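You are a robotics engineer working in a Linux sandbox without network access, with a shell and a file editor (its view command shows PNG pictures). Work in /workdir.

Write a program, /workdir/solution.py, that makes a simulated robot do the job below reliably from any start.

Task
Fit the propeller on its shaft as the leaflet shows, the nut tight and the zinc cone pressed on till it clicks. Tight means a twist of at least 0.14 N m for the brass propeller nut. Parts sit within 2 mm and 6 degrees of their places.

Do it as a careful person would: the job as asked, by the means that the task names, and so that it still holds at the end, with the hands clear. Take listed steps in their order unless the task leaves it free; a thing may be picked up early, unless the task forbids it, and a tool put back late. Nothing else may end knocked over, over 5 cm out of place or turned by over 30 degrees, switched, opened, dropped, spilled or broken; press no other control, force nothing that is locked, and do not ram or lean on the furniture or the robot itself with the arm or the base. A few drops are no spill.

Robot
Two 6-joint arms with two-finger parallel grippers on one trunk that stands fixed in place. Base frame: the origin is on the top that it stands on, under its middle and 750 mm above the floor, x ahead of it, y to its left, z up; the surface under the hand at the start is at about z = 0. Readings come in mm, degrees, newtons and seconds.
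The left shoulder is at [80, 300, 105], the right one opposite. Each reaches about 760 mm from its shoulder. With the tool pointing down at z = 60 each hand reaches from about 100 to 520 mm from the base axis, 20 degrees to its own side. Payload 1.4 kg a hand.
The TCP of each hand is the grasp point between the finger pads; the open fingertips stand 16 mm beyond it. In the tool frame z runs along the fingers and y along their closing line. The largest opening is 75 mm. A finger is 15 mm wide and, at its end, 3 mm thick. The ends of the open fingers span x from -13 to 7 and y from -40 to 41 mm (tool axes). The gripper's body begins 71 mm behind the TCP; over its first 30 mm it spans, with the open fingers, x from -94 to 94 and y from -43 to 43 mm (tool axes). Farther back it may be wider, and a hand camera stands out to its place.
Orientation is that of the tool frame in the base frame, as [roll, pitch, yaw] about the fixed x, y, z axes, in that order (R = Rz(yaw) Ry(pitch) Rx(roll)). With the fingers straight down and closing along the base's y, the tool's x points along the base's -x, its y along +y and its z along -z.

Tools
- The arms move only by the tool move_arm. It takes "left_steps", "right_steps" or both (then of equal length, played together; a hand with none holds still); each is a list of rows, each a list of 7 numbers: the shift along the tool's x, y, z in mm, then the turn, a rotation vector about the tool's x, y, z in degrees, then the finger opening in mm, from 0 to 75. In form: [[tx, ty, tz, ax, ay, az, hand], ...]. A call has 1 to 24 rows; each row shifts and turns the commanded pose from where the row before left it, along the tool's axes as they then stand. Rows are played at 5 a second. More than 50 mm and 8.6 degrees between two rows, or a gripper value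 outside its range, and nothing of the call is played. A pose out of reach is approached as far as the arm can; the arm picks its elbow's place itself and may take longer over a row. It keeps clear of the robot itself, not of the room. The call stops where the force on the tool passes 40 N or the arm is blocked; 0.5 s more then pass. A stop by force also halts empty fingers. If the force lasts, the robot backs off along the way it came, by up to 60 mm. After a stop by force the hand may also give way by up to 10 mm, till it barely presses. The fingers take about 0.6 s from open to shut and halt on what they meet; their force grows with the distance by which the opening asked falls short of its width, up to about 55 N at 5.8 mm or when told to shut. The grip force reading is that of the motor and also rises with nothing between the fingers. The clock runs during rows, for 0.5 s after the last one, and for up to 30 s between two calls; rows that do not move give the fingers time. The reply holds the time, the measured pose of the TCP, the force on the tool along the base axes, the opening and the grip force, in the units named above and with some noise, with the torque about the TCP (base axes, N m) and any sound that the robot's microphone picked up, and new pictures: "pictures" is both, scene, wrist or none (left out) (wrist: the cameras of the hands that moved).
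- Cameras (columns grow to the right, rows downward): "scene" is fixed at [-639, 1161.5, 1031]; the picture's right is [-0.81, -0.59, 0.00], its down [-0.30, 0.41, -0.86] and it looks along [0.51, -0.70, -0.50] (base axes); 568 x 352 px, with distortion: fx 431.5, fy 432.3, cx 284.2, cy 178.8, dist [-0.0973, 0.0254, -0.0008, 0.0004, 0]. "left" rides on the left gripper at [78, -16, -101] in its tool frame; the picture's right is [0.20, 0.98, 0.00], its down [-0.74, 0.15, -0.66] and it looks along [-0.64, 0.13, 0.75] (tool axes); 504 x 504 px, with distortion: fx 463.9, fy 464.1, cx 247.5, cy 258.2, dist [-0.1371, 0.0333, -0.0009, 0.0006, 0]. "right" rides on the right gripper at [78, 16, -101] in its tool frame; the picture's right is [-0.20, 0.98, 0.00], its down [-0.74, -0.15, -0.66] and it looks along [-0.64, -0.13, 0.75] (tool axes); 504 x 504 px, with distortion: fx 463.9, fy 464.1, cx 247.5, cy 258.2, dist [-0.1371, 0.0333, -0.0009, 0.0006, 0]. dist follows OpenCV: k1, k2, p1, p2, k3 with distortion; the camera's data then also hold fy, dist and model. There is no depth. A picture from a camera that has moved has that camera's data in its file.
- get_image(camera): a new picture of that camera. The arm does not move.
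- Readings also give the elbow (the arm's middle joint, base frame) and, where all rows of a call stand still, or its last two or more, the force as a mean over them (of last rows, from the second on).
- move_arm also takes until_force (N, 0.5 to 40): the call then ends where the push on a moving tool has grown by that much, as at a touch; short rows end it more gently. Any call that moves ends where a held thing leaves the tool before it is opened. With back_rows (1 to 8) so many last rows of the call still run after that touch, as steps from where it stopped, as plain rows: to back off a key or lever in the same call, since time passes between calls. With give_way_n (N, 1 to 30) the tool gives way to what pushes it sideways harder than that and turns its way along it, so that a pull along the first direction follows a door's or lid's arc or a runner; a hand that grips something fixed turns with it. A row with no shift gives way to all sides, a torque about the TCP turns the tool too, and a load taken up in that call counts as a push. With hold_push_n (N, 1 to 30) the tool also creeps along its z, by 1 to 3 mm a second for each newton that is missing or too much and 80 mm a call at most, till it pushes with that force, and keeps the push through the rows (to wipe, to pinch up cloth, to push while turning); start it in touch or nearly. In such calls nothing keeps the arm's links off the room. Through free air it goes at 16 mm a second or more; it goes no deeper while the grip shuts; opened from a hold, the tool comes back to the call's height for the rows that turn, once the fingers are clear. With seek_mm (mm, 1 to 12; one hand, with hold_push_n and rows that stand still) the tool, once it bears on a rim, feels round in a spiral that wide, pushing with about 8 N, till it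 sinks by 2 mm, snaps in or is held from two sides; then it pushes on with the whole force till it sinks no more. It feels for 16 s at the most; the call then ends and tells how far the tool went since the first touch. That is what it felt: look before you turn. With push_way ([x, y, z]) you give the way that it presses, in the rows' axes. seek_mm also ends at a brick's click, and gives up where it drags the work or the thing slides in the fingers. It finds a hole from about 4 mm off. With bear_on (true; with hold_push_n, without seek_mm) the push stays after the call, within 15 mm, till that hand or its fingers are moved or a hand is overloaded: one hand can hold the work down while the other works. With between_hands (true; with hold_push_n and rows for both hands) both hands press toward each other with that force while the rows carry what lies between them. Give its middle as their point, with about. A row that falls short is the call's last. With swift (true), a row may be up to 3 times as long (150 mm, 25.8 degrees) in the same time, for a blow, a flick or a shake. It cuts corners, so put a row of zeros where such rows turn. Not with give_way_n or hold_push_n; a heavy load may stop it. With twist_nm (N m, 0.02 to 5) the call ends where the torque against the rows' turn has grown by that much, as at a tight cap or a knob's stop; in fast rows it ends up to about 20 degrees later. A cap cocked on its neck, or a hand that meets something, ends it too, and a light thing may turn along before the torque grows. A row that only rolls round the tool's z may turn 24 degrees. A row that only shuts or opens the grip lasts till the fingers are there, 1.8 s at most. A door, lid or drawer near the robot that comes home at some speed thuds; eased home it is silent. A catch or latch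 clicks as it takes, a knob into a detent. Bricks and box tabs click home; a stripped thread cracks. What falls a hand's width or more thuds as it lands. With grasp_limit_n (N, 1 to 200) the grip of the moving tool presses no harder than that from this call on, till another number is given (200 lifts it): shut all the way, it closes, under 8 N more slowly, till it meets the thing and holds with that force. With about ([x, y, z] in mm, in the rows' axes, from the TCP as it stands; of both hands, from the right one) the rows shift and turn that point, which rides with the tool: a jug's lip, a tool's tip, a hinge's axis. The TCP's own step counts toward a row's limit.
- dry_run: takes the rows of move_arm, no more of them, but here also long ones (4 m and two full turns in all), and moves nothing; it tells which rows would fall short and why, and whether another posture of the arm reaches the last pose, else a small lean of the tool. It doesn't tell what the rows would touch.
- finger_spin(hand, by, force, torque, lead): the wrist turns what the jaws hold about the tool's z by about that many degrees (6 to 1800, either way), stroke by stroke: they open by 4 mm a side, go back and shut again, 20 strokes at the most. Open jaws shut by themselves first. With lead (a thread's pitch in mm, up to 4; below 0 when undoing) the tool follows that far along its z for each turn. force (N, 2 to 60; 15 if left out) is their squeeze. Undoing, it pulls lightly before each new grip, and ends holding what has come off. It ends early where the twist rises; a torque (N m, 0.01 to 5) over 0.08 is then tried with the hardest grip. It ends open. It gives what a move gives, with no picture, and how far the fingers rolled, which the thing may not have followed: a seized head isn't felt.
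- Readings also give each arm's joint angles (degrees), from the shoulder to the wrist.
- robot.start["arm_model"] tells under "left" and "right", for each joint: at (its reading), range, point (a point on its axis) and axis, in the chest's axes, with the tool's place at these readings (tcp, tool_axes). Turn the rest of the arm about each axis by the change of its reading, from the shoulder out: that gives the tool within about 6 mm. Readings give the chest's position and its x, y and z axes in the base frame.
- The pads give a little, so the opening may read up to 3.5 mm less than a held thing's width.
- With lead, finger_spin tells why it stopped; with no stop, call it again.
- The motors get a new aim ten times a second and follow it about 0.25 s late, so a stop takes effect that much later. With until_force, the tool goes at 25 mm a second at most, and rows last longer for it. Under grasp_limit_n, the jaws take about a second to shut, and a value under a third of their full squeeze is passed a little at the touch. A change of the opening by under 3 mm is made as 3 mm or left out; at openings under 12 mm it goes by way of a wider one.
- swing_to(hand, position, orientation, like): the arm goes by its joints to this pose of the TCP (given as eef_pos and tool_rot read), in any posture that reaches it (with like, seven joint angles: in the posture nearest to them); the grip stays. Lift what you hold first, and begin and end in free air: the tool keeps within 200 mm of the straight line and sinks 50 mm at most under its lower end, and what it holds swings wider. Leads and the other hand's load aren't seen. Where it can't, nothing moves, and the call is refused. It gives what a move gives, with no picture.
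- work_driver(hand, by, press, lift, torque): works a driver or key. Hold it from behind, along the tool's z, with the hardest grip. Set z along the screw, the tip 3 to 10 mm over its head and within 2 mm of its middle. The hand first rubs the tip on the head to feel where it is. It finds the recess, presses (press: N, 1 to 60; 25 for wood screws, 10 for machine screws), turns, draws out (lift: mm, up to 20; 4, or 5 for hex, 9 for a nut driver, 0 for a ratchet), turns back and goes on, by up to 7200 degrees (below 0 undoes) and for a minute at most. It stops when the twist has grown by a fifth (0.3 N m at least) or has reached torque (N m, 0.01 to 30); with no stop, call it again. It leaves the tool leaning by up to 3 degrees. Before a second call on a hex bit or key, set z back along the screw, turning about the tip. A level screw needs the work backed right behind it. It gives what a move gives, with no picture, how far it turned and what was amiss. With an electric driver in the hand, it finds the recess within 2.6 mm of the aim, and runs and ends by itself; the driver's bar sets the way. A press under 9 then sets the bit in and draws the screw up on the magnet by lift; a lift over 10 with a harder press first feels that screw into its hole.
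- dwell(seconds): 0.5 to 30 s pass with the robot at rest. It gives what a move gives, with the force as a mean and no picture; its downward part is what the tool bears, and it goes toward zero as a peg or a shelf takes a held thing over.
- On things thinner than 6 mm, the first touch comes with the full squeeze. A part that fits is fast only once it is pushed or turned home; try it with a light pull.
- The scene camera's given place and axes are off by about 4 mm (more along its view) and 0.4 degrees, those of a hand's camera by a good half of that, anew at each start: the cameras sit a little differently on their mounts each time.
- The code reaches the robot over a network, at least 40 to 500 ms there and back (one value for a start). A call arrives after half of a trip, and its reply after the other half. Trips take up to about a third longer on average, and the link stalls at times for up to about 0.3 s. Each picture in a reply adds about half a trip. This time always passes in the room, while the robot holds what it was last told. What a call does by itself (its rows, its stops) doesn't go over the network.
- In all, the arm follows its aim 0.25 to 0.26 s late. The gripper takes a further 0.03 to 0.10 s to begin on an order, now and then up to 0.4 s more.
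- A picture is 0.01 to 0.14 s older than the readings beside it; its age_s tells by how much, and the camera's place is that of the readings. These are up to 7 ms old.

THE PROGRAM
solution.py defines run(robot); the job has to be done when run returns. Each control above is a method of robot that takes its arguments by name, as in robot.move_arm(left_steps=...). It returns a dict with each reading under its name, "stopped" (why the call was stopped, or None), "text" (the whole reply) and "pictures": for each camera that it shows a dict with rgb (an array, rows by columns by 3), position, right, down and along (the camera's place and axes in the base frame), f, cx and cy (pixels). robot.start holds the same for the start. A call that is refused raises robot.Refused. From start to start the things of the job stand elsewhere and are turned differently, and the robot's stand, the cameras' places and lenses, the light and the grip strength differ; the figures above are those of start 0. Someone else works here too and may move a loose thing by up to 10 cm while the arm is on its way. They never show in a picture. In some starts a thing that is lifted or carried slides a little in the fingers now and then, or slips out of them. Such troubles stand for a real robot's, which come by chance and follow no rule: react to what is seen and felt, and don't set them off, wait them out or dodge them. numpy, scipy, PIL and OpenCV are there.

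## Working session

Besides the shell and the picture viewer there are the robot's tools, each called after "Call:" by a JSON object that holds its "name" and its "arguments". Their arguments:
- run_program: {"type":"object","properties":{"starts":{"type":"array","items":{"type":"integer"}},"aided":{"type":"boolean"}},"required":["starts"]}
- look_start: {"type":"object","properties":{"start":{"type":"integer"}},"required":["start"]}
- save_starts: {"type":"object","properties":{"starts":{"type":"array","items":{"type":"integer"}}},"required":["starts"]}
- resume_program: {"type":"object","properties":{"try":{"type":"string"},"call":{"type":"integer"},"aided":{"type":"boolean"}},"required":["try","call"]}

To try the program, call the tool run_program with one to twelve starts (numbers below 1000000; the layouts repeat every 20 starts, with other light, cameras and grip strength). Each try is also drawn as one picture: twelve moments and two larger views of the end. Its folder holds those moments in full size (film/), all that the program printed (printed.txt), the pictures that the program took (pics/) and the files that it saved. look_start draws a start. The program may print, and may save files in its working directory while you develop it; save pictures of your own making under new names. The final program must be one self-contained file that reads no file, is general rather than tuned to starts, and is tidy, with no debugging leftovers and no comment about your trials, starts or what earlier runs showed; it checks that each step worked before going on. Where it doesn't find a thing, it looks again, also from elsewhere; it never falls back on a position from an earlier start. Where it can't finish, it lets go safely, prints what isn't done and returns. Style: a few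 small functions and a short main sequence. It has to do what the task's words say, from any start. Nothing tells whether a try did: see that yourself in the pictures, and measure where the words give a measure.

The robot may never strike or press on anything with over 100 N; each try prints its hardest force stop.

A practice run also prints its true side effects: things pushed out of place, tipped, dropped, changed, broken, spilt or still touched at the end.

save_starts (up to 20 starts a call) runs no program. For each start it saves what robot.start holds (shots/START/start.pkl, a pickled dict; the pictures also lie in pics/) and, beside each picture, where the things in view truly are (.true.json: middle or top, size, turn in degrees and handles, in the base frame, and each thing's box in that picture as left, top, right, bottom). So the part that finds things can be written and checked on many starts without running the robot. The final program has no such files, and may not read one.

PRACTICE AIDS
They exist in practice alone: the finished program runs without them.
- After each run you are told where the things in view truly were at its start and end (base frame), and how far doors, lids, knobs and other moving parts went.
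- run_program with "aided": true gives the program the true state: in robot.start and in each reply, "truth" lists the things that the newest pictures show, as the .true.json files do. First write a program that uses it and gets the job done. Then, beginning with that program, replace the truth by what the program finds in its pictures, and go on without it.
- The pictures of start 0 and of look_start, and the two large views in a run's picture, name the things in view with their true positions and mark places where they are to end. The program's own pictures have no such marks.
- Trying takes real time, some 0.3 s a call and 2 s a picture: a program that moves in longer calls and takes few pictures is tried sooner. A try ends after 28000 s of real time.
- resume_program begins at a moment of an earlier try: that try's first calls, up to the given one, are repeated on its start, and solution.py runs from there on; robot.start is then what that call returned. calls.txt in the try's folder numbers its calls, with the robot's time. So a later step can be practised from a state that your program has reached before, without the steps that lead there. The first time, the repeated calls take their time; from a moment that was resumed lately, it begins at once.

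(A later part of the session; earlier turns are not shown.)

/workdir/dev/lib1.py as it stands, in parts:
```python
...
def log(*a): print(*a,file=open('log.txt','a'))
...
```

```bash
cd /workdir; cat dev/vis.py
```

```text
import numpy as np, cv2
from scipy.spatial.transform import Rotation as Rot
def rv(R): return Rot.from_matrix(R).as_rotvec(degrees=True)
def Rv(v): return Rot.from_rotvec(v,degrees=True).as_matrix()
def pose(R=np.eye(3),p=(0,0,0)):
    T=np.eye(4);T[:3,:3]=R;T[:3,3]=p;return T
inv=np.linalg.inv
def tf(T,P): return np.asarray(P,float)@T[:3,:3].T+T[:3,3]
def unit(v): return v/np.linalg.norm(v,axis=-1,keepdims=True)
def campose(c): return pose(Rot.from_matrix(np.c_[c['right'],c['down'],c['along']]).as_matrix(),c['position'])
class Pic:
    def __init__(s,c):
        K=np.array([[c['f'],0,c['cx']],[0,c['fy'],c['cy']],[0,0,1]])
        s.K=K; s.dist=np.array(c['dist'],float); s.rgb=c['rgb']; s.T=campose(c)
        s.h,s.w=s.rgb.shape[:2]
        f=cv2.GaussianBlur(np.sqrt(s.rgb.astype(np.float32)+8)*16,(0,0),0.8)
        s.gx=cv2.Sobel(f,-1,1,0,scale=1/8); s.gy=cv2.Sobel(f,-1,0,1,scale=1/8)
        s.free=np.ones((s.h,s.w),bool)
    def proj(s,P):
        z=np.maximum(P[...,2],1); x=P[...,0]/z; y=P[...,1]/z
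        k1,k2,p1,p2,k3=s.dist; r2=np.minimum(x*x+y*y,1.5); f=1+r2*(k1+r2*(k2+r2*k3))
        return np.stack([s.K[0,0]*(x*f+2*p1*x*y+p2*(r2+2*x*x))+s.K[0,2], s.K[1,1]*(y*f+p1*(r2+2*y*y)+2*p2*x*y)+s.K[1,2]],-1)
    def ray(s,uv):
        xy=cv2.undistortPoints(np.array(uv,float).reshape(-1,1,2),s.K,s.dist)[:,0]
        return np.c_[xy,np.ones(len(xy))]
    def ok(s,uv):
        i=np.round(uv).astype(int); m=(i[...,0]>2)&(i[...,0]<s.w-3)&(i[...,1]>2)&(i[...,1]<s.h-3)
        return m&s.free[np.clip(i[...,1],0,s.h-1),np.clip(i[...,0],0,s.w-1)]
    def edge(s,uv,n):
        u=uv.astype(np.float32)
        gx=cv2.remap(s.gx,u[...,0],u[...,1],cv2.INTER_CUBIC); gy=cv2.remap(s.gy,u[...,0],u[...,1],cv2.INTER_CUBIC)
        a=np.linalg.norm(gx*n[...,:1]+gy*n[...,1:],axis=-1); b=np.linalg.norm(gx*n[...,1:]-gy*n[...,:1],axis=-1)
        return np.maximum(a-b,0)*s.ok(uv)
class Body:
    def __init__(s,prof,sides=0,hole=False,at=(0,0),aspect=1.,lines=True):
        s.z,s.r=np.array(prof,float).T; s.sides=sides; s.hole=hole; s.at=np.array([*at,0.]); s.k=np.array([1,aspect,1.]); s.lines=lines
    def inside(s,P,m):
        P=(P-s.at)/s.k
        if s.sides:
            a=np.arange(s.sides)*2*np.pi/s.sides; r=(P[...,:1]*np.cos(a)+P[...,1:2]*np.sin(a)).max(-1)
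        else: r=np.hypot(P[...,0],P[...,1])
        return (P[...,2]>s.z[0]+m)&(P[...,2]<s.z[-1]-m)&(r<np.interp(P[...,2],s.z+1e-6*np.arange(len(s.z)),s.r)-m)
    def edges(s,eye,step,counts=None):
        P=[];D=[]
        def line(a,b,e=0.):
            n=max(1,int(np.linalg.norm((b-a)*s.k)/step)); t=e+(1-2*e)*(np.arange(n)[:,None]+.5)/n
            P.append(a+t*(b-a)); D.append(np.tile(b-a,(n,1)))
        slope=np.arctan2(np.diff(s.r),np.diff(s.z)); bend=np.abs(np.diff(np.r_[np.pi/2,slope,-np.pi/2]))
        if s.sides:
            a=(np.arange(s.sides+1)+.5)*2*np.pi/s.sides; U=np.c_[np.cos(a),np.sin(a),0*a]/np.cos(np.pi/s.sides)
        for i,(z,r) in enumerate(zip(s.z,s.r)):
            Z=np.array([0,0,z])
            if bend[i]>0.45 and r>1:
                if s.sides:
                    for j in range(s.sides): line(U[j]*r+Z,U[j+1]*r+Z,.06)
                else:
                    b=np.linspace(0,2*np.pi,int(2*np.pi*r/step)+1)[1:]
                    P.append(np.c_[r*np.cos(b),r*np.sin(b),0*b+z]); D.append(np.c_[-np.sin(b),np.cos(b),0*b])
            if i and z>s.z[i-1]+.5 and s.lines:
                Z0=np.array([0,0,s.z[i-1]])
                if s.sides: V=U[1:]
                else:
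                    e=eye-s.at; c=(r+np.tan(slope[i-1])*(e[2]-z))/np.hypot(e[0],e[1])
                    if abs(c)>=1 or s.hole: continue
                    b=np.arctan2(e[1],e[0])+np.arccos(c)*np.array([1,-1]); V=np.c_[np.cos(b),np.sin(b),0*b]
                for u in V: line(u*s.r[i-1]+Z0,u*r+Z)
        return np.vstack(P)*s.k+s.at,unit(np.vstack(D)*s.k)
STEPS=np.cumsum(0.5*1.07**np.arange(46))
def solid(model,P,m=.2):
    ins=np.zeros(P.shape[:-1],bool)
    for b in model:
        ins=ins&~b.inside(P,-m) if b.hole else ins|b.inside(P,m)
    return ins
def outline(model,pic,T,step=2.):
    eye=inv(T)[:3,3]
    E=[b.edges(eye,step) for b in model]; P=np.vstack([e[0] for e in E]); D=np.vstack([e[1] for e in E])
    k=pic.ok(pic.proj(tf(T,P))); P=P[k];D=D[k]
    k=~solid(model,P[:,None]+unit(eye-P)[:,None]*STEPS[:,None]).any(1)
    return P[k],D[k]
def normals(pic,T,P,D):
    uv=pic.proj(tf(T,P)); t=unit(pic.proj(tf(T,P+.2*D))-uv+1e-9)
    return uv,np.c_[-t[:,1],t[:,0]]
def match(pic,uv,n,reach):
    o=np.arange(-reach-.5,reach+.6,.5)
    g=pic.edge(uv[:,None]+o[:,None]*n[:,None],n[:,None])
    c=g[:,1:-1]; peak=(c>=g[:,:-2])&(c>g[:,2:])
    v=peak*(c/(c+6))*np.exp(-.5*(o[1:-1]/(reach*.7))**2)
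    j=v.argmax(1);i=np.arange(len(j)); a,b,c=g[i,j],g[i,j+1],g[i,j+2]
    d=o[j+1]+.25*(a-c)/np.minimum(a-2*b+c,-1e-6)
    return np.clip(d,-reach-1,reach+1),(v[i,j]>0)*(b*b/(b*b+16))
def jac(pic,T,P,uv,n):
    Q=tf(T,P); G=np.stack([((pic.proj(Q+.05*e)-uv)*n).sum(1)/.05 for e in np.eye(3)],1)@T[:3,:3]
    return np.c_[G,np.cross(P,G)*np.pi/180]
def step6(x): return pose(Rv(x[3:]),x[:3])
def fit(model,pic,T,sig=(10,10,10,5,5,5),reaches=(8,6,4,3,2,2),step=2.):
    T0=T; W=np.diag(1/np.array(sig,float)**2)
    for reach in reaches:
        P,D=outline(model,pic,T,step)
        if len(P)<10: return T,0,W
        uv,n=normals(pic,T,P,D); d,w=match(pic,uv,n,reach); J=jac(pic,T,P,uv,n)
        E=inv(T)@T0; x0=np.r_[E[:3,3],rv(E[:3,:3])]; x=np.zeros(6)
        for sc in (1,.5,.25,.2):
            r=d-J@x; ww=w/(1+(r/max(.5,reach*sc))**2)**2
            H=J.T@(J*ww[:,None])+W; x=np.linalg.solve(H,J.T@(ww*d)+W@x0)
        T=T@step6(x)
    return T,float(np.mean(w*np.exp(-.5*((d-J@x)/.7)**2))),H
def shift(model,pic,T,rad=24,step=4.):
    P,D=outline(model,pic,T,step); uv,n=normals(pic,T,P,D)
    g=np.arange(-rad,rad+1,1.5); S=np.stack(np.meshgrid(g,g),-1).reshape(-1,2)
    e=pic.edge(uv[:,None]+S,n[:,None]); sc=(e/(e+6)).mean(0); s=S[sc.argmax()]
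    a,b=unit(pic.ray([uv.mean(0),uv.mean(0)+s]))
    return pose(Rv(np.degrees(np.cross(a,b))))@T
def draw(model,pic,T,im=None,col=(255,0,0),s=1):
    im=cv2.resize(pic.rgb,None,fx=s,fy=s,interpolation=cv2.INTER_CUBIC) if im is None else im
    P,D=outline(model,pic,T,1.5)
    for u in pic.proj(tf(T,P)): cv2.circle(im,tuple(np.int32(((u+.5)*s-.5)*16)),8,col,-1,cv2.LINE_AA,4)
    return im
def finger_corners(F,w):
    # F rows: z, far x, near x, inner y, outer y  -> (2 fingers, sections, 4, 3)
    z,a,b,i,o=F.T
    Q=np.stack([np.c_[a,i,z],np.c_[b,i,z],np.c_[b,o,z],np.c_[a,o,z]],1)+[0,w/2,0]
    return np.stack([Q,Q*[1,-1,1]])
def finger_mask(pic,Mi,F,w):
    m=np.zeros((pic.h,pic.w),np.uint8)
    for Q in finger_corners(F,w):
        for k in range(len(Q)-1):
            t=np.linspace(0,1,4)[:,None,None]; S=Q[k]*(1-t)+Q[k+1]*t
            for j in range(3):
                uv=pic.proj(tf(Mi,S[j:j+2].reshape(-1,3)))
                cv2.fillConvexPoly(m,cv2.convexHull(np.int32(uv*16)),1,8,4)
    return m
def finger_pts(F,w,n=8):
    Q=finger_corners(F,w); t=((np.arange(n)+.5)/n)[:,None,None,None,None]
    A=np.concatenate([Q[:,:-1],Q[:,:1]],1); B=np.concatenate([Q[:,1:],np.roll(Q[:,:1],1,2)],1)
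    P=A+t*(B-A); return P.reshape(-1,3),unit(np.broadcast_to(B-A,P.shape).reshape(-1,3))
def finger_outline(pic,Mi,F,w):
    m=finger_mask(pic,Mi,F,w); P,D=finger_pts(F,w); uv,n=normals(pic,Mi,P,D)
    at=lambda u: m[np.clip(np.round(u[:,1]).astype(int),0,pic.h-1),np.clip(np.round(u[:,0]).astype(int),0,pic.w-1)]
    return (at(uv+1.5*n)!=at(uv-1.5*n))&pic.ok(uv)
FINGER=np.array([[16,-4.9,6,0,2.76],[2.6,-17,6,0,5.16],[-10.9,-29.5,6,.86,7.57],[-19.5,-37.2,6,1.38,11],[-47,-62,6,3.1,22.6],[-60,-72,6,3.5,24]],float)
NOM={'left':pose(Rv([-34.35,-27.96,74.7]),[78,-16,-100]),'right':pose(Rv([-29.53,-36.25,96.82]),[78,16,-100])}
def Rm(rpy): return Rot.from_euler('xyz', rpy, degrees=True).as_matrix()
def hand(r,s): return pose(Rm(r[s+'_tool_rot']),r[s+'_eef_pos'])
def mount(pic,side,w=75):
    M=inv(NOM[side]); T0=M; W=np.diag(1/np.array([2,2,2,.1,.1,.1])**2)
    for reach in (16,12,8,5,3,2,2):
        k=finger_outline(pic,M,FINGER,w); P,D=finger_pts(FINGER,w); k&=P[:,2]>-30; P=P[k]
        uv,n=normals(pic,M,P,D[k]); d,wt=match(pic,uv,n,reach); J=jac(pic,M,P,uv,n)
        E=inv(M)@T0; x0=np.r_[E[:3,3],rv(E[:3,:3])]; x=np.zeros(6)
        for sc in (1,.5,.25):
            ww=4*wt/(1+((d-J@x)/(reach*sc))**2)**2; x=np.linalg.solve(J.T@(J*ww[:,None])+W,J.T@(ww*d)+W@x0)
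        M=M@step6(x)
    return inv(M)
def masked(c,M,w):
    pic=Pic(c); m=finger_mask(pic,inv(M),FINGER,w); m[430:]=1
    pic.free=cv2.dilate(m,np.ones((7,7)))==0
    return pic
def alledges(model,eye,step):
    E=[b.edges(eye,step) for b in model]; return np.vstack([e[0] for e in E]),np.vstack([e[1] for e in E])
def refine(make,g,free,pics,Ts,reaches=(4,3,3,2,2,1.5,1.5),step=2.,verbose=True):
    g=dict(g); Ts=list(Ts); nf=len(free)
    for reach in reaches:
        Hg=np.eye(nf)*1.; bg=np.zeros(nf); model=make(g); keep=[]; ds=[]
        for pic,T in zip(pics,Ts):
            eye=inv(T)[:3,3]; P,D=alledges(model,eye,step)
            k=pic.ok(pic.proj(tf(T,P))); k[k]=~solid(model,P[k][:,None]+unit(eye-P[k])[:,None]*STEPS[:,None]).any(1)
            uv,n=normals(pic,T,P[k],D[k]); d,w=match(pic,uv,n,reach); J=jac(pic,T,P[k],uv,n)
            G=np.zeros((len(d),nf))
            for j,name in enumerate(free):
                for e in (1e-3,-1e-3):
                    P2,_=alledges(make({**g,name:g[name]+e}),eye,step)
                    if P2.shape==P.shape: G[:,j]=((pic.proj(tf(T,P2[k]))-uv)*n).sum(1)/e; break
            w=w/(1+(d/(reach/2))**2)**2; ds.append(d)
            A=J.T@(J*w[:,None])+np.eye(6)*.01; B=J.T@(G*w[:,None]); b=J.T@(w*d); Ai=inv(A)
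            Hg+=G.T@(G*w[:,None])-B.T@Ai@B; bg+=G.T@(w*d)-B.T@Ai@b; keep.append((Ai,B,b))
        x=np.linalg.solve(Hg,bg)
        for name,v in zip(free,x): g[name]+=v
        Ts=[T@step6(Ai@(b-B@x)) for T,(Ai,B,b) in zip(Ts,keep)]
    if verbose: print(round(np.median(np.abs(np.concatenate(ds))),2),{k:round(float(v),2) for k,v in g.items()})
    return g,Ts
```

```bash
cd /workdir; cat dev/t8.py; echo ------; cat dev/t9.py; echo -----; cat dev/t5.py; ls shots/0 shots/0/pics; cat dev/mont.py
```

```text
import sys,pickle,glob;sys.path.insert(0,'dev')
from vis import *
np.set_printoptions(suppress=True,linewidth=200,precision=2)
L=pickle.load(open('runs/007_start15/log.pkl','rb'))[6:]
r0=pickle.load(open(f'shots/15/start.pkl','rb')); M={s:mount(Pic(r0['pictures'][s]),s) for s in NOM}
names=['thrust']*3+['spacer']*3+['lock']*3+['nut']*3+['cone']*3+['sleeve']*4+['white']*3
T0={t['name']:t for r in L for t in r['truth']}
def ring(g): return [Body([(0,g['R']),(g['h'],g['R'])]),Body([(0,g['rc']),(g['c'],g['r']),(g['h']-g['c'],g['r']),(g['h'],g['rc'])],hole=True)]
def nut(g): return [Body([(0,g['R']),(g['h'],g['R'])],6),Body([(0,g['r']),(g['h'],g['r'])],hole=True)]
def cone(g): return [Body([(0,16),(g['z0'],16),(16,g['r1']),(21,g['r2']),(25,g['r3']),(28.5,g['r4']),(31,g['r5']),(32,g['r6'])])]
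def sleeve(g): return [Body([(0,g['a']),(g['z'],g['a'])],4),Body([(g['z'],20),(53,20)]),Body([(0,g['r']),(52,g['r']),(53,g['rc'])],hole=True)]
def prop(g): return [Body([(10,g['R0']),(56,g['R'])]),Body([(0,g['a']),(56,g['a'])],4,hole=True)]
S={'thrust':(ring,dict(R=19,h=9,r=8.7,rc=10,c=1.2),['h','r','rc','c']),'spacer':(ring,dict(R=15,h=8,r=8.7,rc=9.7,c=1),['h','r','rc','c']),
'lock':(ring,dict(R=16,h=2.5,r=6.6,rc=7.5,c=.8),['h','r','rc']),'nut':(nut,dict(R=12.5,h=12,r=6.2),['h','r']),
'cone':(cone,dict(z0=10,r1=15,r2=13,r3=10.5,r4=7,r5=3.5,r6=.5),['r1','r2','r3','r4','r5']),'sleeve':(sleeve,dict(a=12.5,z=45,r=8.6,rc=9.6),['a','z','r','rc']),'white':(prop,dict(R0=28,R=28,a=13),['a','R0'])}
ims=[]
for nm,(mk,g,free) in S.items():
    t=[v for k,v in T0.items() if nm in k][0]; pics=[];Ts=[]
    for r,n in zip(L,names):
        if n!=nm: continue
        (s,c),=r['pictures'].items(); pic=masked(c,M[s],75); best=(None,-1)
        for dy in ((0,30) if nm=='nut' else (0,)):
            T=inv(hand(r,s)@M[s])@pose(Rv([0,0,t['yaw']+dy]),[*t['centre'][:2],t['foot_top_z'][0]]); m=mk(g)
            T=shift(m,pic,T,36,2.); T,sc,H=fit(m,pic,T,sig=(10,10,10,2,2,5),reaches=(8,6,4,3,2,2),step=1.5)
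            if sc>best[1]: best=(T,sc,dy)
        pics.append(pic);Ts.append(best[0])
    print(nm,best[1:],end=' '); g,Ts=refine(mk,g,free,pics,Ts,reaches=(5,4,3,3,2,2,1.5),step=1.)
    for pic,T,r in zip(pics,Ts,[r for r,n in zip(L,names) if n==nm]):
        s=list(r['pictures'])[0]; W=hand(r,s)@M[s]@T; print('    ',W[:3,3],rv(W[:3,:3]))
        u=pic.proj(tf(T,[0,0,t['size'][2]/2])); h=130 if nm=='white' else 100 if nm=='sleeve' else 65
        im=draw(mk(g),pic,T,s=2,col=(0,255,0))
        ims.append(cv2.resize(cv2.getRectSubPix(im,(4*h,4*h),tuple(map(float,2*u))),(260,260),interpolation=cv2.INTER_AREA)[::-1,::-1])
ims+=[0*ims[0]]*2
cv2.imwrite('pics/m.png',np.vstack([np.hstack(ims[k:k+6]) for k in range(0,24,6)])[...,::-1])
------
import sys,pickle,glob;sys.path.insert(0,'dev')
from vis import *
from lib1 import Kin,IDX
from scipy.optimize import least_squares
np.set_printoptions(suppress=True,linewidth=200,precision=2)
data=pickle.load(open('dev/standfits.pkl','rb'))
for st in (0,5,10):
  for s in ('left','right'):
    D=[d for d in data if d['st']==st and d['side']==s and d['sc']>.615]
    K=Kin(D[0]['r0'],s); g=[]
    for d in D:
        q=np.array(d['r'][s+'_joint angles'])[IDX]; p0,R0,pts,axs=K.fk(q,True)
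        com=p0+R0@[-40,0,-120]
        ms=[((pts[1]+pts[2])/2,1.2,1),((pts[2]+pts[3])/2,1.0,2),(pts[3],.45,3),(pts[4],.4,4),(com,.9,5)]
        tau=np.array([sum(m*9.81e-3*np.cross(c-pts[j],[0,0,-1])@axs[j] for c,m,k in ms if k>=j) for j in range(6)])
        g.append((hand(d['r'],s),d,q,tau,pose(R0,p0)))
    def res(x,use):
        x=x*use; out=[]
        for h,d,q,tau,F0 in g:
            p1,R1=K.fk(q+x[:6]+tau*x[6:12]); P=pose(R1,p1)@inv(F0)@h@step6(x[12:18])@d['M']
            W=d['W']@pose(Rv([0,0,x[21]]),x[18:21]); c=pose(p=[0,0,70]); A=d['T']@c; B=inv(P)@W@c
            out.append(np.r_[A[:3,3]-B[:3,3],3*rv(A[:3,:3]@B[:3,:3].T)])
        return np.r_[np.ravel(out),x*.05]
    def U(*r): u=np.zeros(22); u[list(r)+[1,2,3,4,5,18,19,21]]=1; return u
    for name,use in [('none ',U()),('z    ',U(20)),('tool ',U(12,13,14)),('sag  ',U(7,8,9,10,11)),('both ',U(7,8,9,10,11,12,13,14))]:
        o=least_squares(res,np.zeros(22),args=(use,),max_nfev=8,loss='soft_l1'); r=o.fun[:-22].reshape(-1,6)/[1,1,1,3,3,3]
        print(st,s[0],name,'rms',1.25*np.abs(r).mean(0),'dq',o.x[1:6],'sag',o.x[7:12],'tool',o.x[12:15],'W',o.x[18:22])
-----
import sys,pickle,glob;sys.path.insert(0,'dev')
from vis import *
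np.set_printoptions(suppress=True,linewidth=200,precision=2)
def STAND(g):
    B=[]
    for a in (1,-1):
        for b in (1,-1): B.append(Body([(g['h'],g['rw']),(g['zw'],g['rw'])],at=(a*g['bx'],b*g['by'])))
    return [Body([(g['z0'],g['px']),(g['h'],g['px'])],4,aspect=g['py']/g['px'],lines=False),
      Body([(g['h'],g['r0']),(g['z1'],g['r0']),(g['z2'],g['r2']),(g['z3'],g['r3'])]),
      Body([(g['z3'],g['rc']),(g['z4'],g['rc'])]),Body([(g['z4'],g['rs']),(g['z5'],g['rs']),(g['z6'],g['rt']),(g['z7'],g['rt']),(160,g['r8'])])]+B
g=dict(z0=0,px=80,py=70,h=10,r0=40,z1=14,z2=20,r2=33,z3=46,r3=29,rc=12,z4=48,rs=8,z5=124,z6=127,rt=6,z7=158,r8=5,bx=64,by=54,rw=9,zw=11.5)
data=[]
for st,S,yaw in ((0,(287,51),-179),(5,(211,52),-69),(10,(211,-61),7)):
    r0=pickle.load(open(f'shots/{st}/start.pkl','rb')); M={s:mount(Pic(r0['pictures'][s]),s) for s in NOM}
    for r in pickle.load(open(f'runs/005_start{st}/log.pkl','rb'))[:36]:
        (s,c),=r['pictures'].items(); pic=masked(c,M[s],75); W=pose(Rv([0,0,yaw]),[*S,0])
        T=inv(hand(r,s)@M[s])@W; m=STAND(g); best=(None,0)
        for dz in (-10,0,10):
            T1=shift(m,pic,pose(p=[0,0,dz])@T,36); T1,sc,H=fit(m,pic,T1,reaches=(12,10,8,6,4,3,2))
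            if sc>best[1]: best=(T1,sc)
        data.append(dict(st=st,side=s,r=r,pic=pic,T=best[0],sc=best[1],W=W,M=M[s],r0=r0))
print(np.array([d['sc'] for d in data]))
good=[d for d in data if d['sc']>.42][::2]
g,Ts=refine(STAND,g,[k for k in g if k not in('px','z0')],[d['pic'] for d in good],[d['T'] for d in good],reaches=(5,4,4,3,3,2,2,1.5,1.5))
m=STAND(g)
for d in data:
    best=(None,0)
    for T in (d['T'],shift(m,d['pic'],d['T'],30)):
        T,sc,H=fit(m,d['pic'],T,reaches=(12,8,6,4,3,2,1.5))
        if sc>best[1]: best=(T,sc)
    d['T'],d['sc']=best
print(np.array([d['sc'] for d in data]))
ims=[draw(m,d['pic'],d['T']) for d in data[3::18]]
cv2.imwrite('pics/m.png',np.vstack([np.hstack(ims[:3]),np.hstack(ims[3:])])[...,::-1])
for d in data: del d['pic']; d['r']={k:v for k,v in d['r'].items() if k!='pictures'}; d['r0']={k:v for k,v in d['r0'].items() if k!='pictures'}
pickle.dump(data,open('dev/standfits.pkl','wb'))
shots/0:
pics
start.pkl

shots/0/pics:
000_left.json
000_left.png
000_left.true.json
000_right.json
000_right.png
000_right.true.json
000_scene.json
000_scene.png
000_scene.true.json
import sys
from PIL import Image, ImageDraw
def mont(files,out,cols=3,scale=1.0):
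    ims=[Image.open(f).convert('RGB') for f in files]
    ims=[i.resize((int(i.width*scale),int(i.height*scale)),Image.LANCZOS) for i in ims]
    w=max(i.width for i in ims);h=max(i.height for i in ims)
    rows=(len(ims)+cols-1)//cols
    W=Image.new('RGB',(w*cols,h*rows))
    for j,(i,f) in enumerate(zip(ims,files)):
        ImageDraw.Draw(i).text((3,3),'/'.join(f.split('/')[-3:]).replace('pics/',''),fill=(255,255,0))
        W.paste(i,((j%cols)*w,(j//cols)*h))
    W.save(out)
if __name__=='__main__':
    mont(sys.argv[4:],sys.argv[1],int(sys.argv[2]),float(sys.argv[3]))
```

View /workdir/start0/pics/000_scene.png

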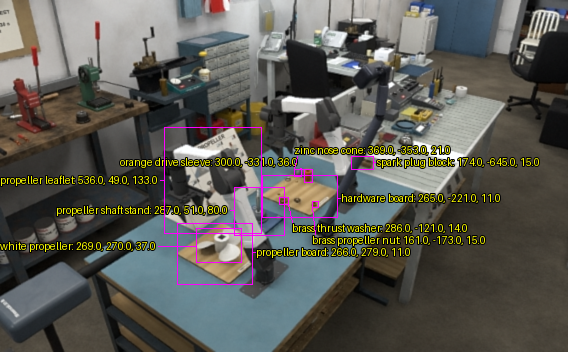

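```bash
cd /workdir; python3 dev/mont.py pics/m.png 5 0.6 $(for i in 0 1 2 3 4 5 6 7 8 9 10 11 12 13 14 15 16 17 18 19; do echo shots/$i/pics/000_right.png; done); python3 - <<'E'
import json,glob
for i in range(20):
    T={}
    for f in glob.glob(f'shots/{i}/pics/*.true.json'):
        d=json.load(open(f))
        d=d.get('things',d) if isinstance(d,dict) else d
        for t in d: T[t['name']]=t
    if i==0: print(json.dumps(T['brass thrust washer'])); print(list(T))
    s=''
    for k,n in (('st','stand'),('pr','white prop'),('th','thrust'),('sl','sleeve'),('sp','steel spacer'),('lk','lock'),('nu','propeller nut'),('co','cone'),('hb','hardware b')):
        t=[v for kk,v in T.items() if n in kk]
        if t: t=t[0]; s+=f" {k}({t['centre'][0]:.0f},{t['centre'][1]:.0f}"+(f",t{t['tilt']:.0f}" if t.get('tilt',0)>3 else '')+')'
        else: s+=f' {k}(?)'
    print(i,s)
E
```

```text
{"name": "brass thrust washer", "centre": [286.0, -121.0, 14.0], "size": [38.0, 38.0, 9.0], "yaw": 174.0, "tilt": 0, "foot_top_z": [9.0, 18.0]}
['propeller shaft stand', 'brass thrust washer', 'white propeller', 'orange drive sleeve', 'steel spacer', 'brass propeller nut', 'zinc nose cone', 'propeller board', 'hardware board', 'propeller leaflet', 'spark plug block']
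0  st(287,51) pr(269,270) th(286,-121) sl(300,-331) sp(378,-282) lk(174,-645) nu(161,-173) co(369,-353,t25) hb(265,-221)
1  st(323,145) pr(375,345) th(399,-139) sl(443,-49) sp(356,-218) lk(285,-55) nu(179,-31,t35) co(299,-224) hb(315,-125)
2  st(203,-18) pr(270,219) th(284,-173) sl(150,-169) sp(254,-271) lk(232,-202) nu(283,-353) co(319,-278) hb(262,-272)
3  st(305,35) pr(319,266) th(219,-136) sl(496,-231,t79) sp(364,-152) lk(285,-155) nu(402,-355,t24) co(339,-227) hb(315,-225)
4  st(323,34) pr(319,266) th(454,-242,t20) sl(198,-115) sp(446,-104,t24) lk(285,-155) nu(424,-335) co(410,-163) hb(315,-225)
5  st(211,52) pr(330,303) th(422,-108) sl(351,-166) sp(226,-112) lk(296,-118) nu(358,-289) co(417,-284) hb(326,-188)
6  st(168,109) pr(269,366) th(?) sl(394,24,t79) sp(287,-65) lk(235,-55) nu(145,-94) co(329,-243) hb(265,-125)
7  st(303,86) pr(319,316) th(452,-199,t21) sl(214,-143) sp(430,-288) lk(285,-105) nu(301,-292) co(205,-70) hb(315,-175)
8  st(319,45) pr(319,266) th(358,-126) sl(482,-380,t86) sp(331,-218) lk(285,-155) nu(208,-158) co(456,-136,t27) hb(315,-225)
9  st(173,-76) pr(280,164) th(365,-406) sl(399,-326) sp(332,-338) lk(242,-257) nu(390,-204,t36) co(309,-485,t122) hb(271,-327)
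10  st(211,-61) pr(319,216) th(336,-188) sl(467,-229,t54) sp(399,-388) lk(285,-205) nu(429,-315) co(214,-221) hb(315,-275)
11  st(294,51) pr(318,273) th(412,-94,t25) sl(346,-271) sp(428,-162) lk(289,-149) nu(424,-316) co(416,-256) hb(319,-219)
12  st(172,58) pr(340,273) th(377,-83) sl(365,-146) sp(284,-299,t32) lk(235,-105) nu(169,-137) co(390,-288) hb(265,-175)
13  st(256,79) pr(319,316) th(433,-131) sl(434,-20,t79) sp(424,-294) lk(285,-105) nu(176,-125,t27) co(299,-306,t26) hb(315,-175)
14  st(300,-37) pr(319,216) th(349,-188) sl(503,-396,t79) sp(442,-155,t28) lk(285,-205) nu(451,-290,t34) co(301,-391) hb(315,-275)
15  st(178,13) pr(269,266) th(386,-114) sl(156,-185) sp(373,-239) lk(235,-155) nu(297,-327) co(296,-260) hb(265,-225)
16  st(303,79) pr(380,318) th(437,-228) sl(348,-335,t79) sp(437,-285) lk(285,-105) nu(452,-75,t30) co(328,-248) hb(315,-175)
17  st(168,-78) pr(269,166) th(398,-358,t27) sl(269,-415) sp(386,-169) lk(235,-255) nu(266,-337) co(151,-266) hb(265,-325)
18  st(313,27) pr(374,293) th(451,-241,t22) sl(326,-243) sp(332,-168) lk(285,-155) nu(295,-339) co(237,-202) hb(315,-225)
19  st(195,-51) pr(321,234) th(292,-237) sl(146,-214) sp(383,-225) lk(235,-255) nu(298,-378) co(374,-304) hb(265,-325)
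```

View /workdir/pics/m.png

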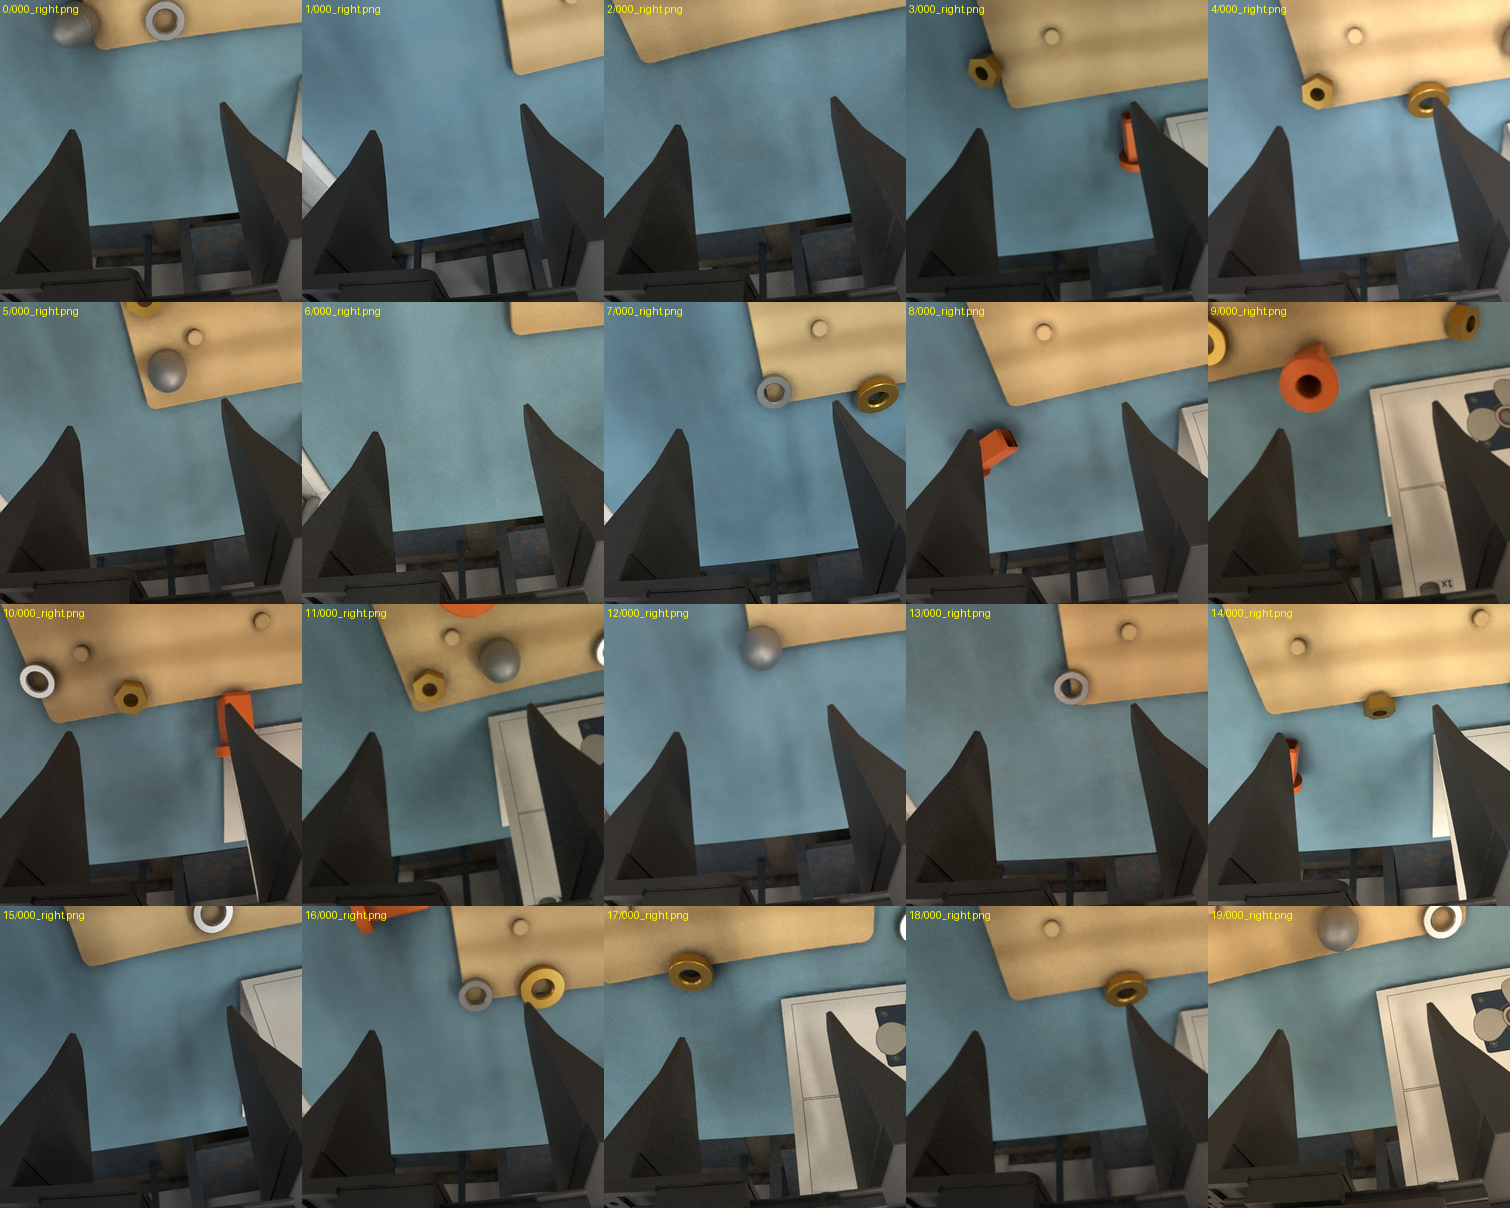

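```bash
cd /workdir; python3 - <<'E'
import pickle,numpy as np,cv2
ims=[]
for st in (0,5,10):
    L=pickle.load(open(f'runs/005_start{st}/log.pkl','rb'))
    for r in L[1::9][:4]:
        (s,c),=r['pictures'].items(); ims.append(c['rgb'][::-1,::-1])
L=pickle.load(open('runs/007_start15/log.pkl','rb'))
print(len(L))
for r in [L[i] for i in (0,2,4,7,13,19,22,26)]:
    (s,c),=r['pictures'].items(); ims.append(c['rgb'][::-1,::-1])
ims=[cv2.resize(i,(336,336),interpolation=cv2.INTER_AREA) for i in ims]
cv2.imwrite('pics/m.png',np.vstack([np.hstack(ims[k:k+5]) for k in range(0,20,5)])[...,::-1])
r0=pickle.load(open('shots/3/start.pkl','rb'))
print(r0['arm_model']['right']); print(r0['arm_model']['left']['point'])
E
```

```text
28
{'at': [0.24, 24.79, 0.0, 72.84, 82.0, 89.71, 0.54], 'range': [[-148.0, 173.0], [-88.0, 118.0], [0.0, 0.0], [2.0, 175.0], [-88.0, 88.0], [2.0, 178.0], [-118.0, 118.0]], 'point': [[60.0, -300.0, -40.9], [80.0, -299.9, 0.0], [80.0, -299.9, 0.0], [190.7, -299.4, 239.7], [441.5, -298.4, 266.6], [481.5, -298.2, 192.9], [442.2, -298.2, 157.3]], 'axis': [[0.0, 0.0, 1.0], [-0.0042, 1.0, 0.0], [0.0, 0.0, 0.0], [-0.0042, 1.0, 0.0], [-0.0042, 1.0, 0.0], [-1.0, -0.0042, -0.0064], [0.0063, 0.0051, -1.0]], 'slides': [False, False, False, False, False, False, False], 'tcp': [399.0, -297.3, 26.1], 'tool_axes': [[-1.0, 0.0052, -0.0063], [0.0052, 1.0, 0.0051], [0.0063, 0.0051, -1.0]]}
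[[60.0, 300.0, -40.9], [80.0, 299.9, 0.0], [80.0, 299.9, 0.0], [190.9, 299.5, 239.6], [441.5, 298.6, 267.9], [480.8, 298.4, 193.8], [441.2, 298.4, 158.6]]
```

View /workdir/pics/m.png

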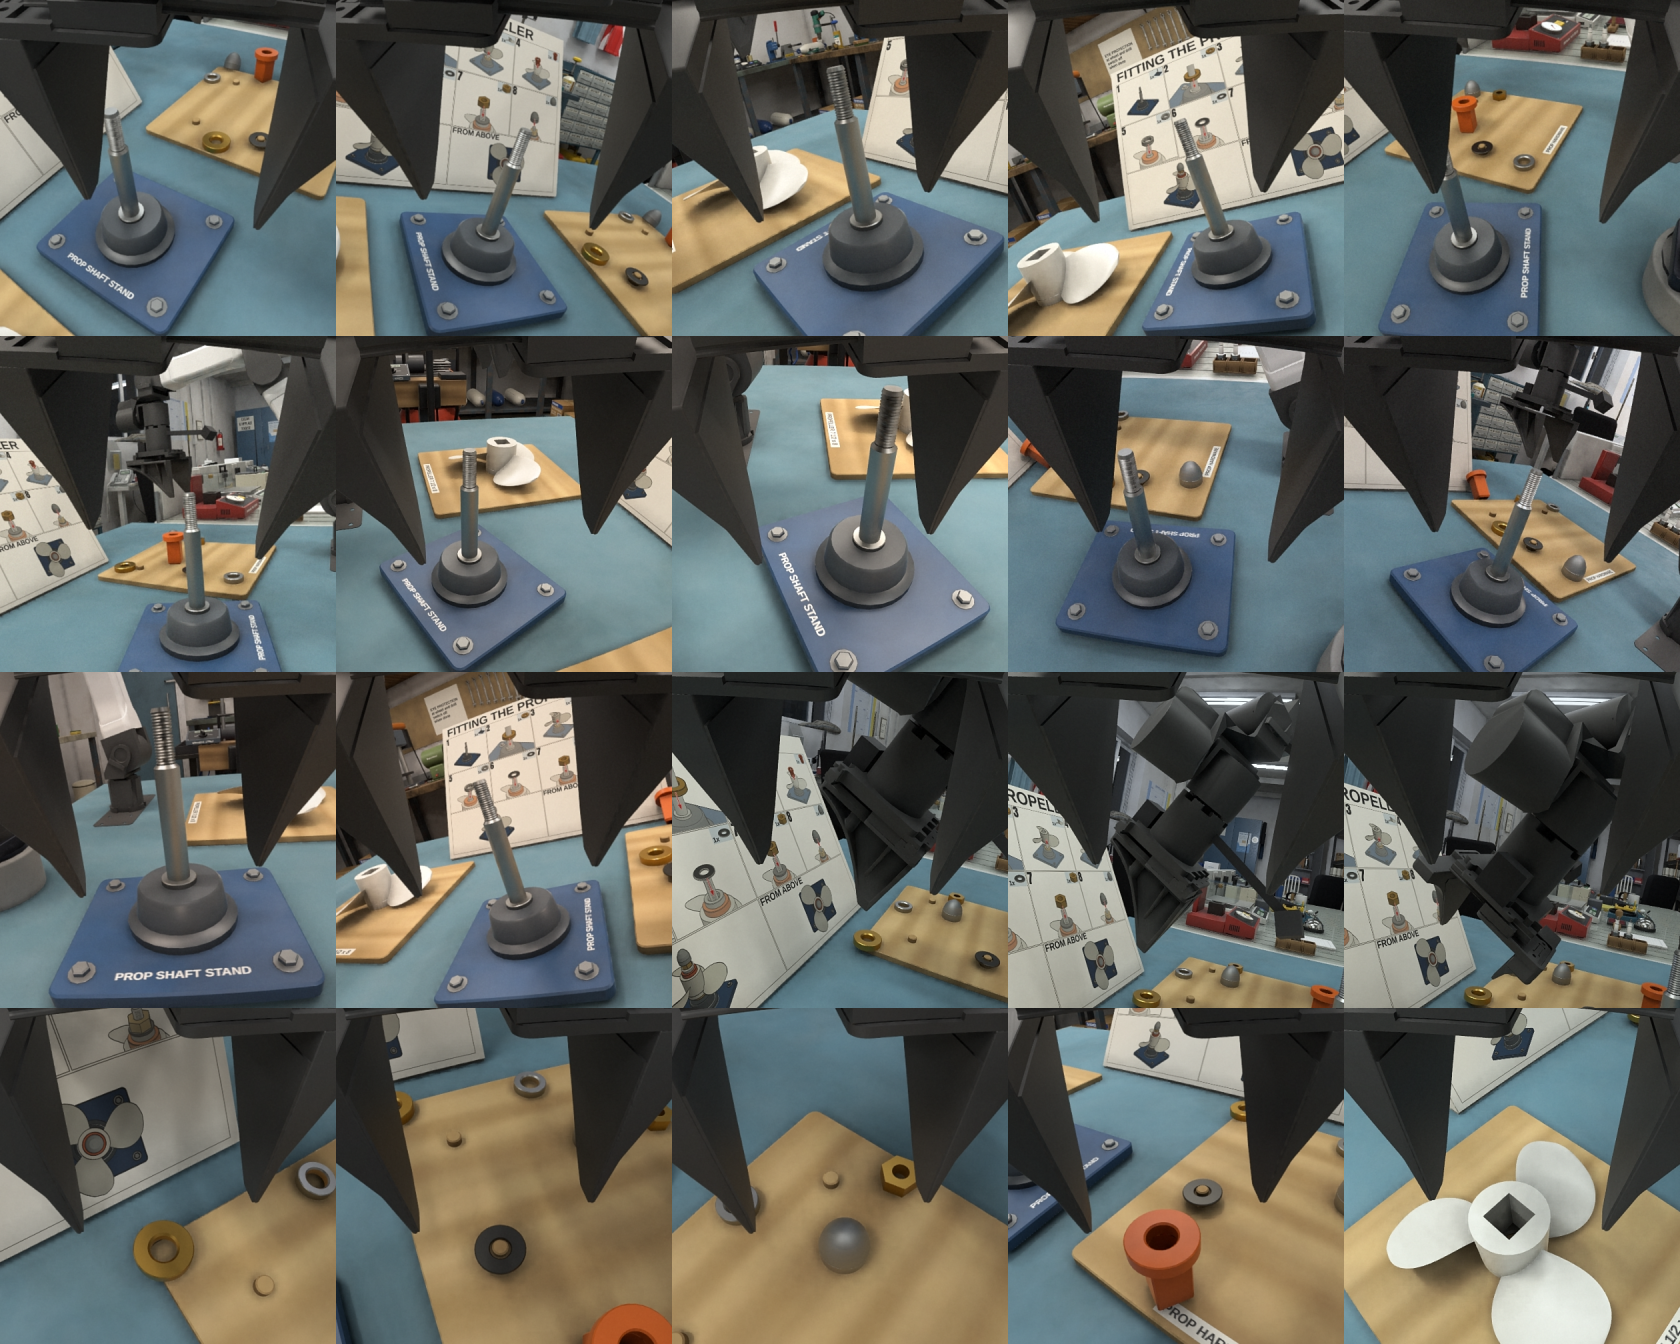

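```bash
cd /workdir; ls runs/007_start15 runs/007_start15/pics | head -30; head -5 runs/007_start15/calls.txt | cut -c1-300; python3 - <<'E'
import json,glob,pickle
for i in range(20):
    T={}
    for f in glob.glob(f'shots/{i}/pics/*.true.json'):
        d=json.load(open(f))
        d=d.get('things',d) if isinstance(d,dict) else d
        for t in d: T[t['name']]=t
    r0=pickle.load(open(f'shots/{i}/start.pkl','rb'))
    f=lambda n:(T[n]['centre'],T[n]['yaw']) if n in T else None
    print(i,f('propeller leaflet'),T['propeller leaflet']['size'] if 'propeller leaflet' in T else '',f('hardware board'),f('propeller board'),r0['chest position'])
print({k:(v if k!='rgb' else v.shape) for k,v in r0['pictures']['left'].items()})
E
```

```text
runs/007_start15:
calls.txt
film
film.png
log.pkl
log.txt
pics
printed.txt
solution.py

runs/007_start15/pics:
000_left.json
000_left.png
000_right.json
000_right.png
000_scene.json
000_scene.png
006_left.json
006_left.png
007_left.json
007_left.png
008_left.json
008_left.png
011_left.json
011_left.png
013_left.json
013_left.png
016_left.json
016_left.png
021_right.json
1 1.4 s move_arm
2 2.8 s move_arm
3 5.0 s move_arm
4 7.4 s move_arm
5 8.4 s move_arm
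0 ([536.0, 49.0, 133.0], -88.0) [420.0, 193.0, 265.0] ([265.0, -221.0, 11.0], -90.0) ([266.0, 279.0, 11.0], -90.0) [0.0, 0.0, 105.0]
1 ([585.0, 125.0, 133.0], -90.0) [420.0, 193.0, 265.0] ([315.0, -125.0, 11.0], -90.0) ([315.0, 375.0, 11.0], -90.0) [-0.2, -0.0, 105.1]
2 ([533.0, 62.0, 133.0], -92.0) [420.0, 193.0, 265.0] ([262.0, -272.0, 11.0], -90.0) ([266.0, 228.0, 11.0], -90.0) [0.0, -0.0, 105.0]
3 ([576.0, 12.0, 133.0], -89.0) [420.0, 193.0, 265.0] ([315.0, -225.0, 11.0], -90.0) ([315.0, 275.0, 11.0], -90.0) [0.1, -0.0, 105.1]
4 ([588.0, 50.0, 133.0], -89.0) [420.0, 193.0, 265.0] ([315.0, -225.0, 11.0], -90.0) ([315.0, 275.0, 11.0], -90.0) [0.2, 0.0, 104.9]
5 ([590.0, 60.0, 133.0], -89.0) [420.0, 193.0, 265.0] ([326.0, -188.0, 11.0], -90.0) ([327.0, 312.0, 11.0], -90.0) [0.0, -0.1, 105.0]
6 ([535.0, 125.0, 133.0], -90.0) [420.0, 193.0, 265.0] ([265.0, -125.0, 11.0], -90.0) ([265.0, 375.0, 11.0], -90.0) [-0.1, 0.1, 105.1]
7 ([582.0, 77.0, 133.0], -88.0) [420.0, 193.0, 265.0] ([315.0, -175.0, 11.0], -90.0) ([315.0, 325.0, 11.0], -90.0) [-0.1, -0.2, 104.8]
8 ([585.0, 25.0, 133.0], -90.0) [420.0, 193.0, 265.0] ([315.0, -225.0, 11.0], -90.0) ([315.0, 275.0, 11.0], -90.0) [0.0, -0.1, 105.1]
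9 ([535.0, -75.0, 133.0], -90.0) [420.0, 193.0, 265.0] ([271.0, -327.0, 11.0], -91.0) ([276.0, 173.0, 11.0], -91.0) [-0.1, -0.1, 105.1]
10 ([585.0, -25.0, 133.0], -90.0) [420.0, 193.0, 265.0] ([315.0, -275.0, 11.0], -90.0) ([315.0, 225.0, 11.0], -90.0) [0.0, -0.0, 105.1]
11 ([579.0, -67.0, 133.0], -92.0) [420.0, 193.0, 265.0] ([319.0, -219.0, 11.0], -89.0) ([314.0, 281.0, 11.0], -89.0) [0.1, 0.0, 105.0]
12 ([535.0, 89.0, 133.0], -90.0) [420.0, 193.0, 265.0] ([265.0, -175.0, 11.0], -90.0) ([265.0, 325.0, 11.0], -90.0) [0.2, 0.2, 105.1]
13 ([583.0, 107.0, 133.0], -89.0) [420.0, 193.0, 265.0] ([315.0, -175.0, 11.0], -90.0) ([315.0, 325.0, 11.0], -90.0) [0.1, -0.0, 105.1]
14 ([589.0, -28.0, 133.0], -90.0) [420.0, 193.0, 265.0] ([315.0, -275.0, 11.0], -90.0) ([315.0, 225.0, 11.0], -90.0) [0.1, -0.1, 104.9]
15 ([531.0, -6.0, 133.0], -89.0) [420.0, 193.0, 265.0] ([265.0, -225.0, 11.0], -90.0) ([265.0, 275.0, 11.0], -90.0) [-0.1, -0.0, 105.1]
16 ([587.0, 102.0, 133.0], -89.0) [420.0, 193.0, 265.0] ([315.0, -175.0, 11.0], -90.0) ([315.0, 325.0, 11.0], -90.0) [0.0, 0.0, 105.1]
17 ([535.0, -75.0, 133.0], -90.0) [420.0, 193.0, 265.0] ([265.0, -325.0, 11.0], -90.0) ([265.0, 175.0, 11.0], -90.0) [0.1, -0.1, 105.0]
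18 ([585.0, 25.0, 133.0], -90.0) [420.0, 193.0, 265.0] ([315.0, -225.0, 11.0], -90.0) ([315.0, 275.0, 11.0], -90.0) [0.1, -0.1, 104.9]
19 ([535.0, -75.0, 133.0], -90.0) [420.0, 193.0, 265.0] ([265.0, -325.0, 11.0], -90.0) ([265.0, 175.0, 11.0], -90.0) [-0.2, 0.1, 104.9]
{'position': array([320.9, 281.1, 232.7]), 'right': array([-0.2047,  0.9788, -0.0076]), 'down': array([0.7359, 0.159 , 0.6583]), 'along': array([ 0.6455,  0.1291, -0.7528]), 'f': 463.9, 'cx': 247.5, 'cy': 258.2, 'fy': 464.1, 'dist': array([-0.1371,  0.0333, -0.0009,  0.0006,  0.    ]), 'model': 'radial', 'age_s': 0.112, 'rgb': (504, 504, 3)}
```

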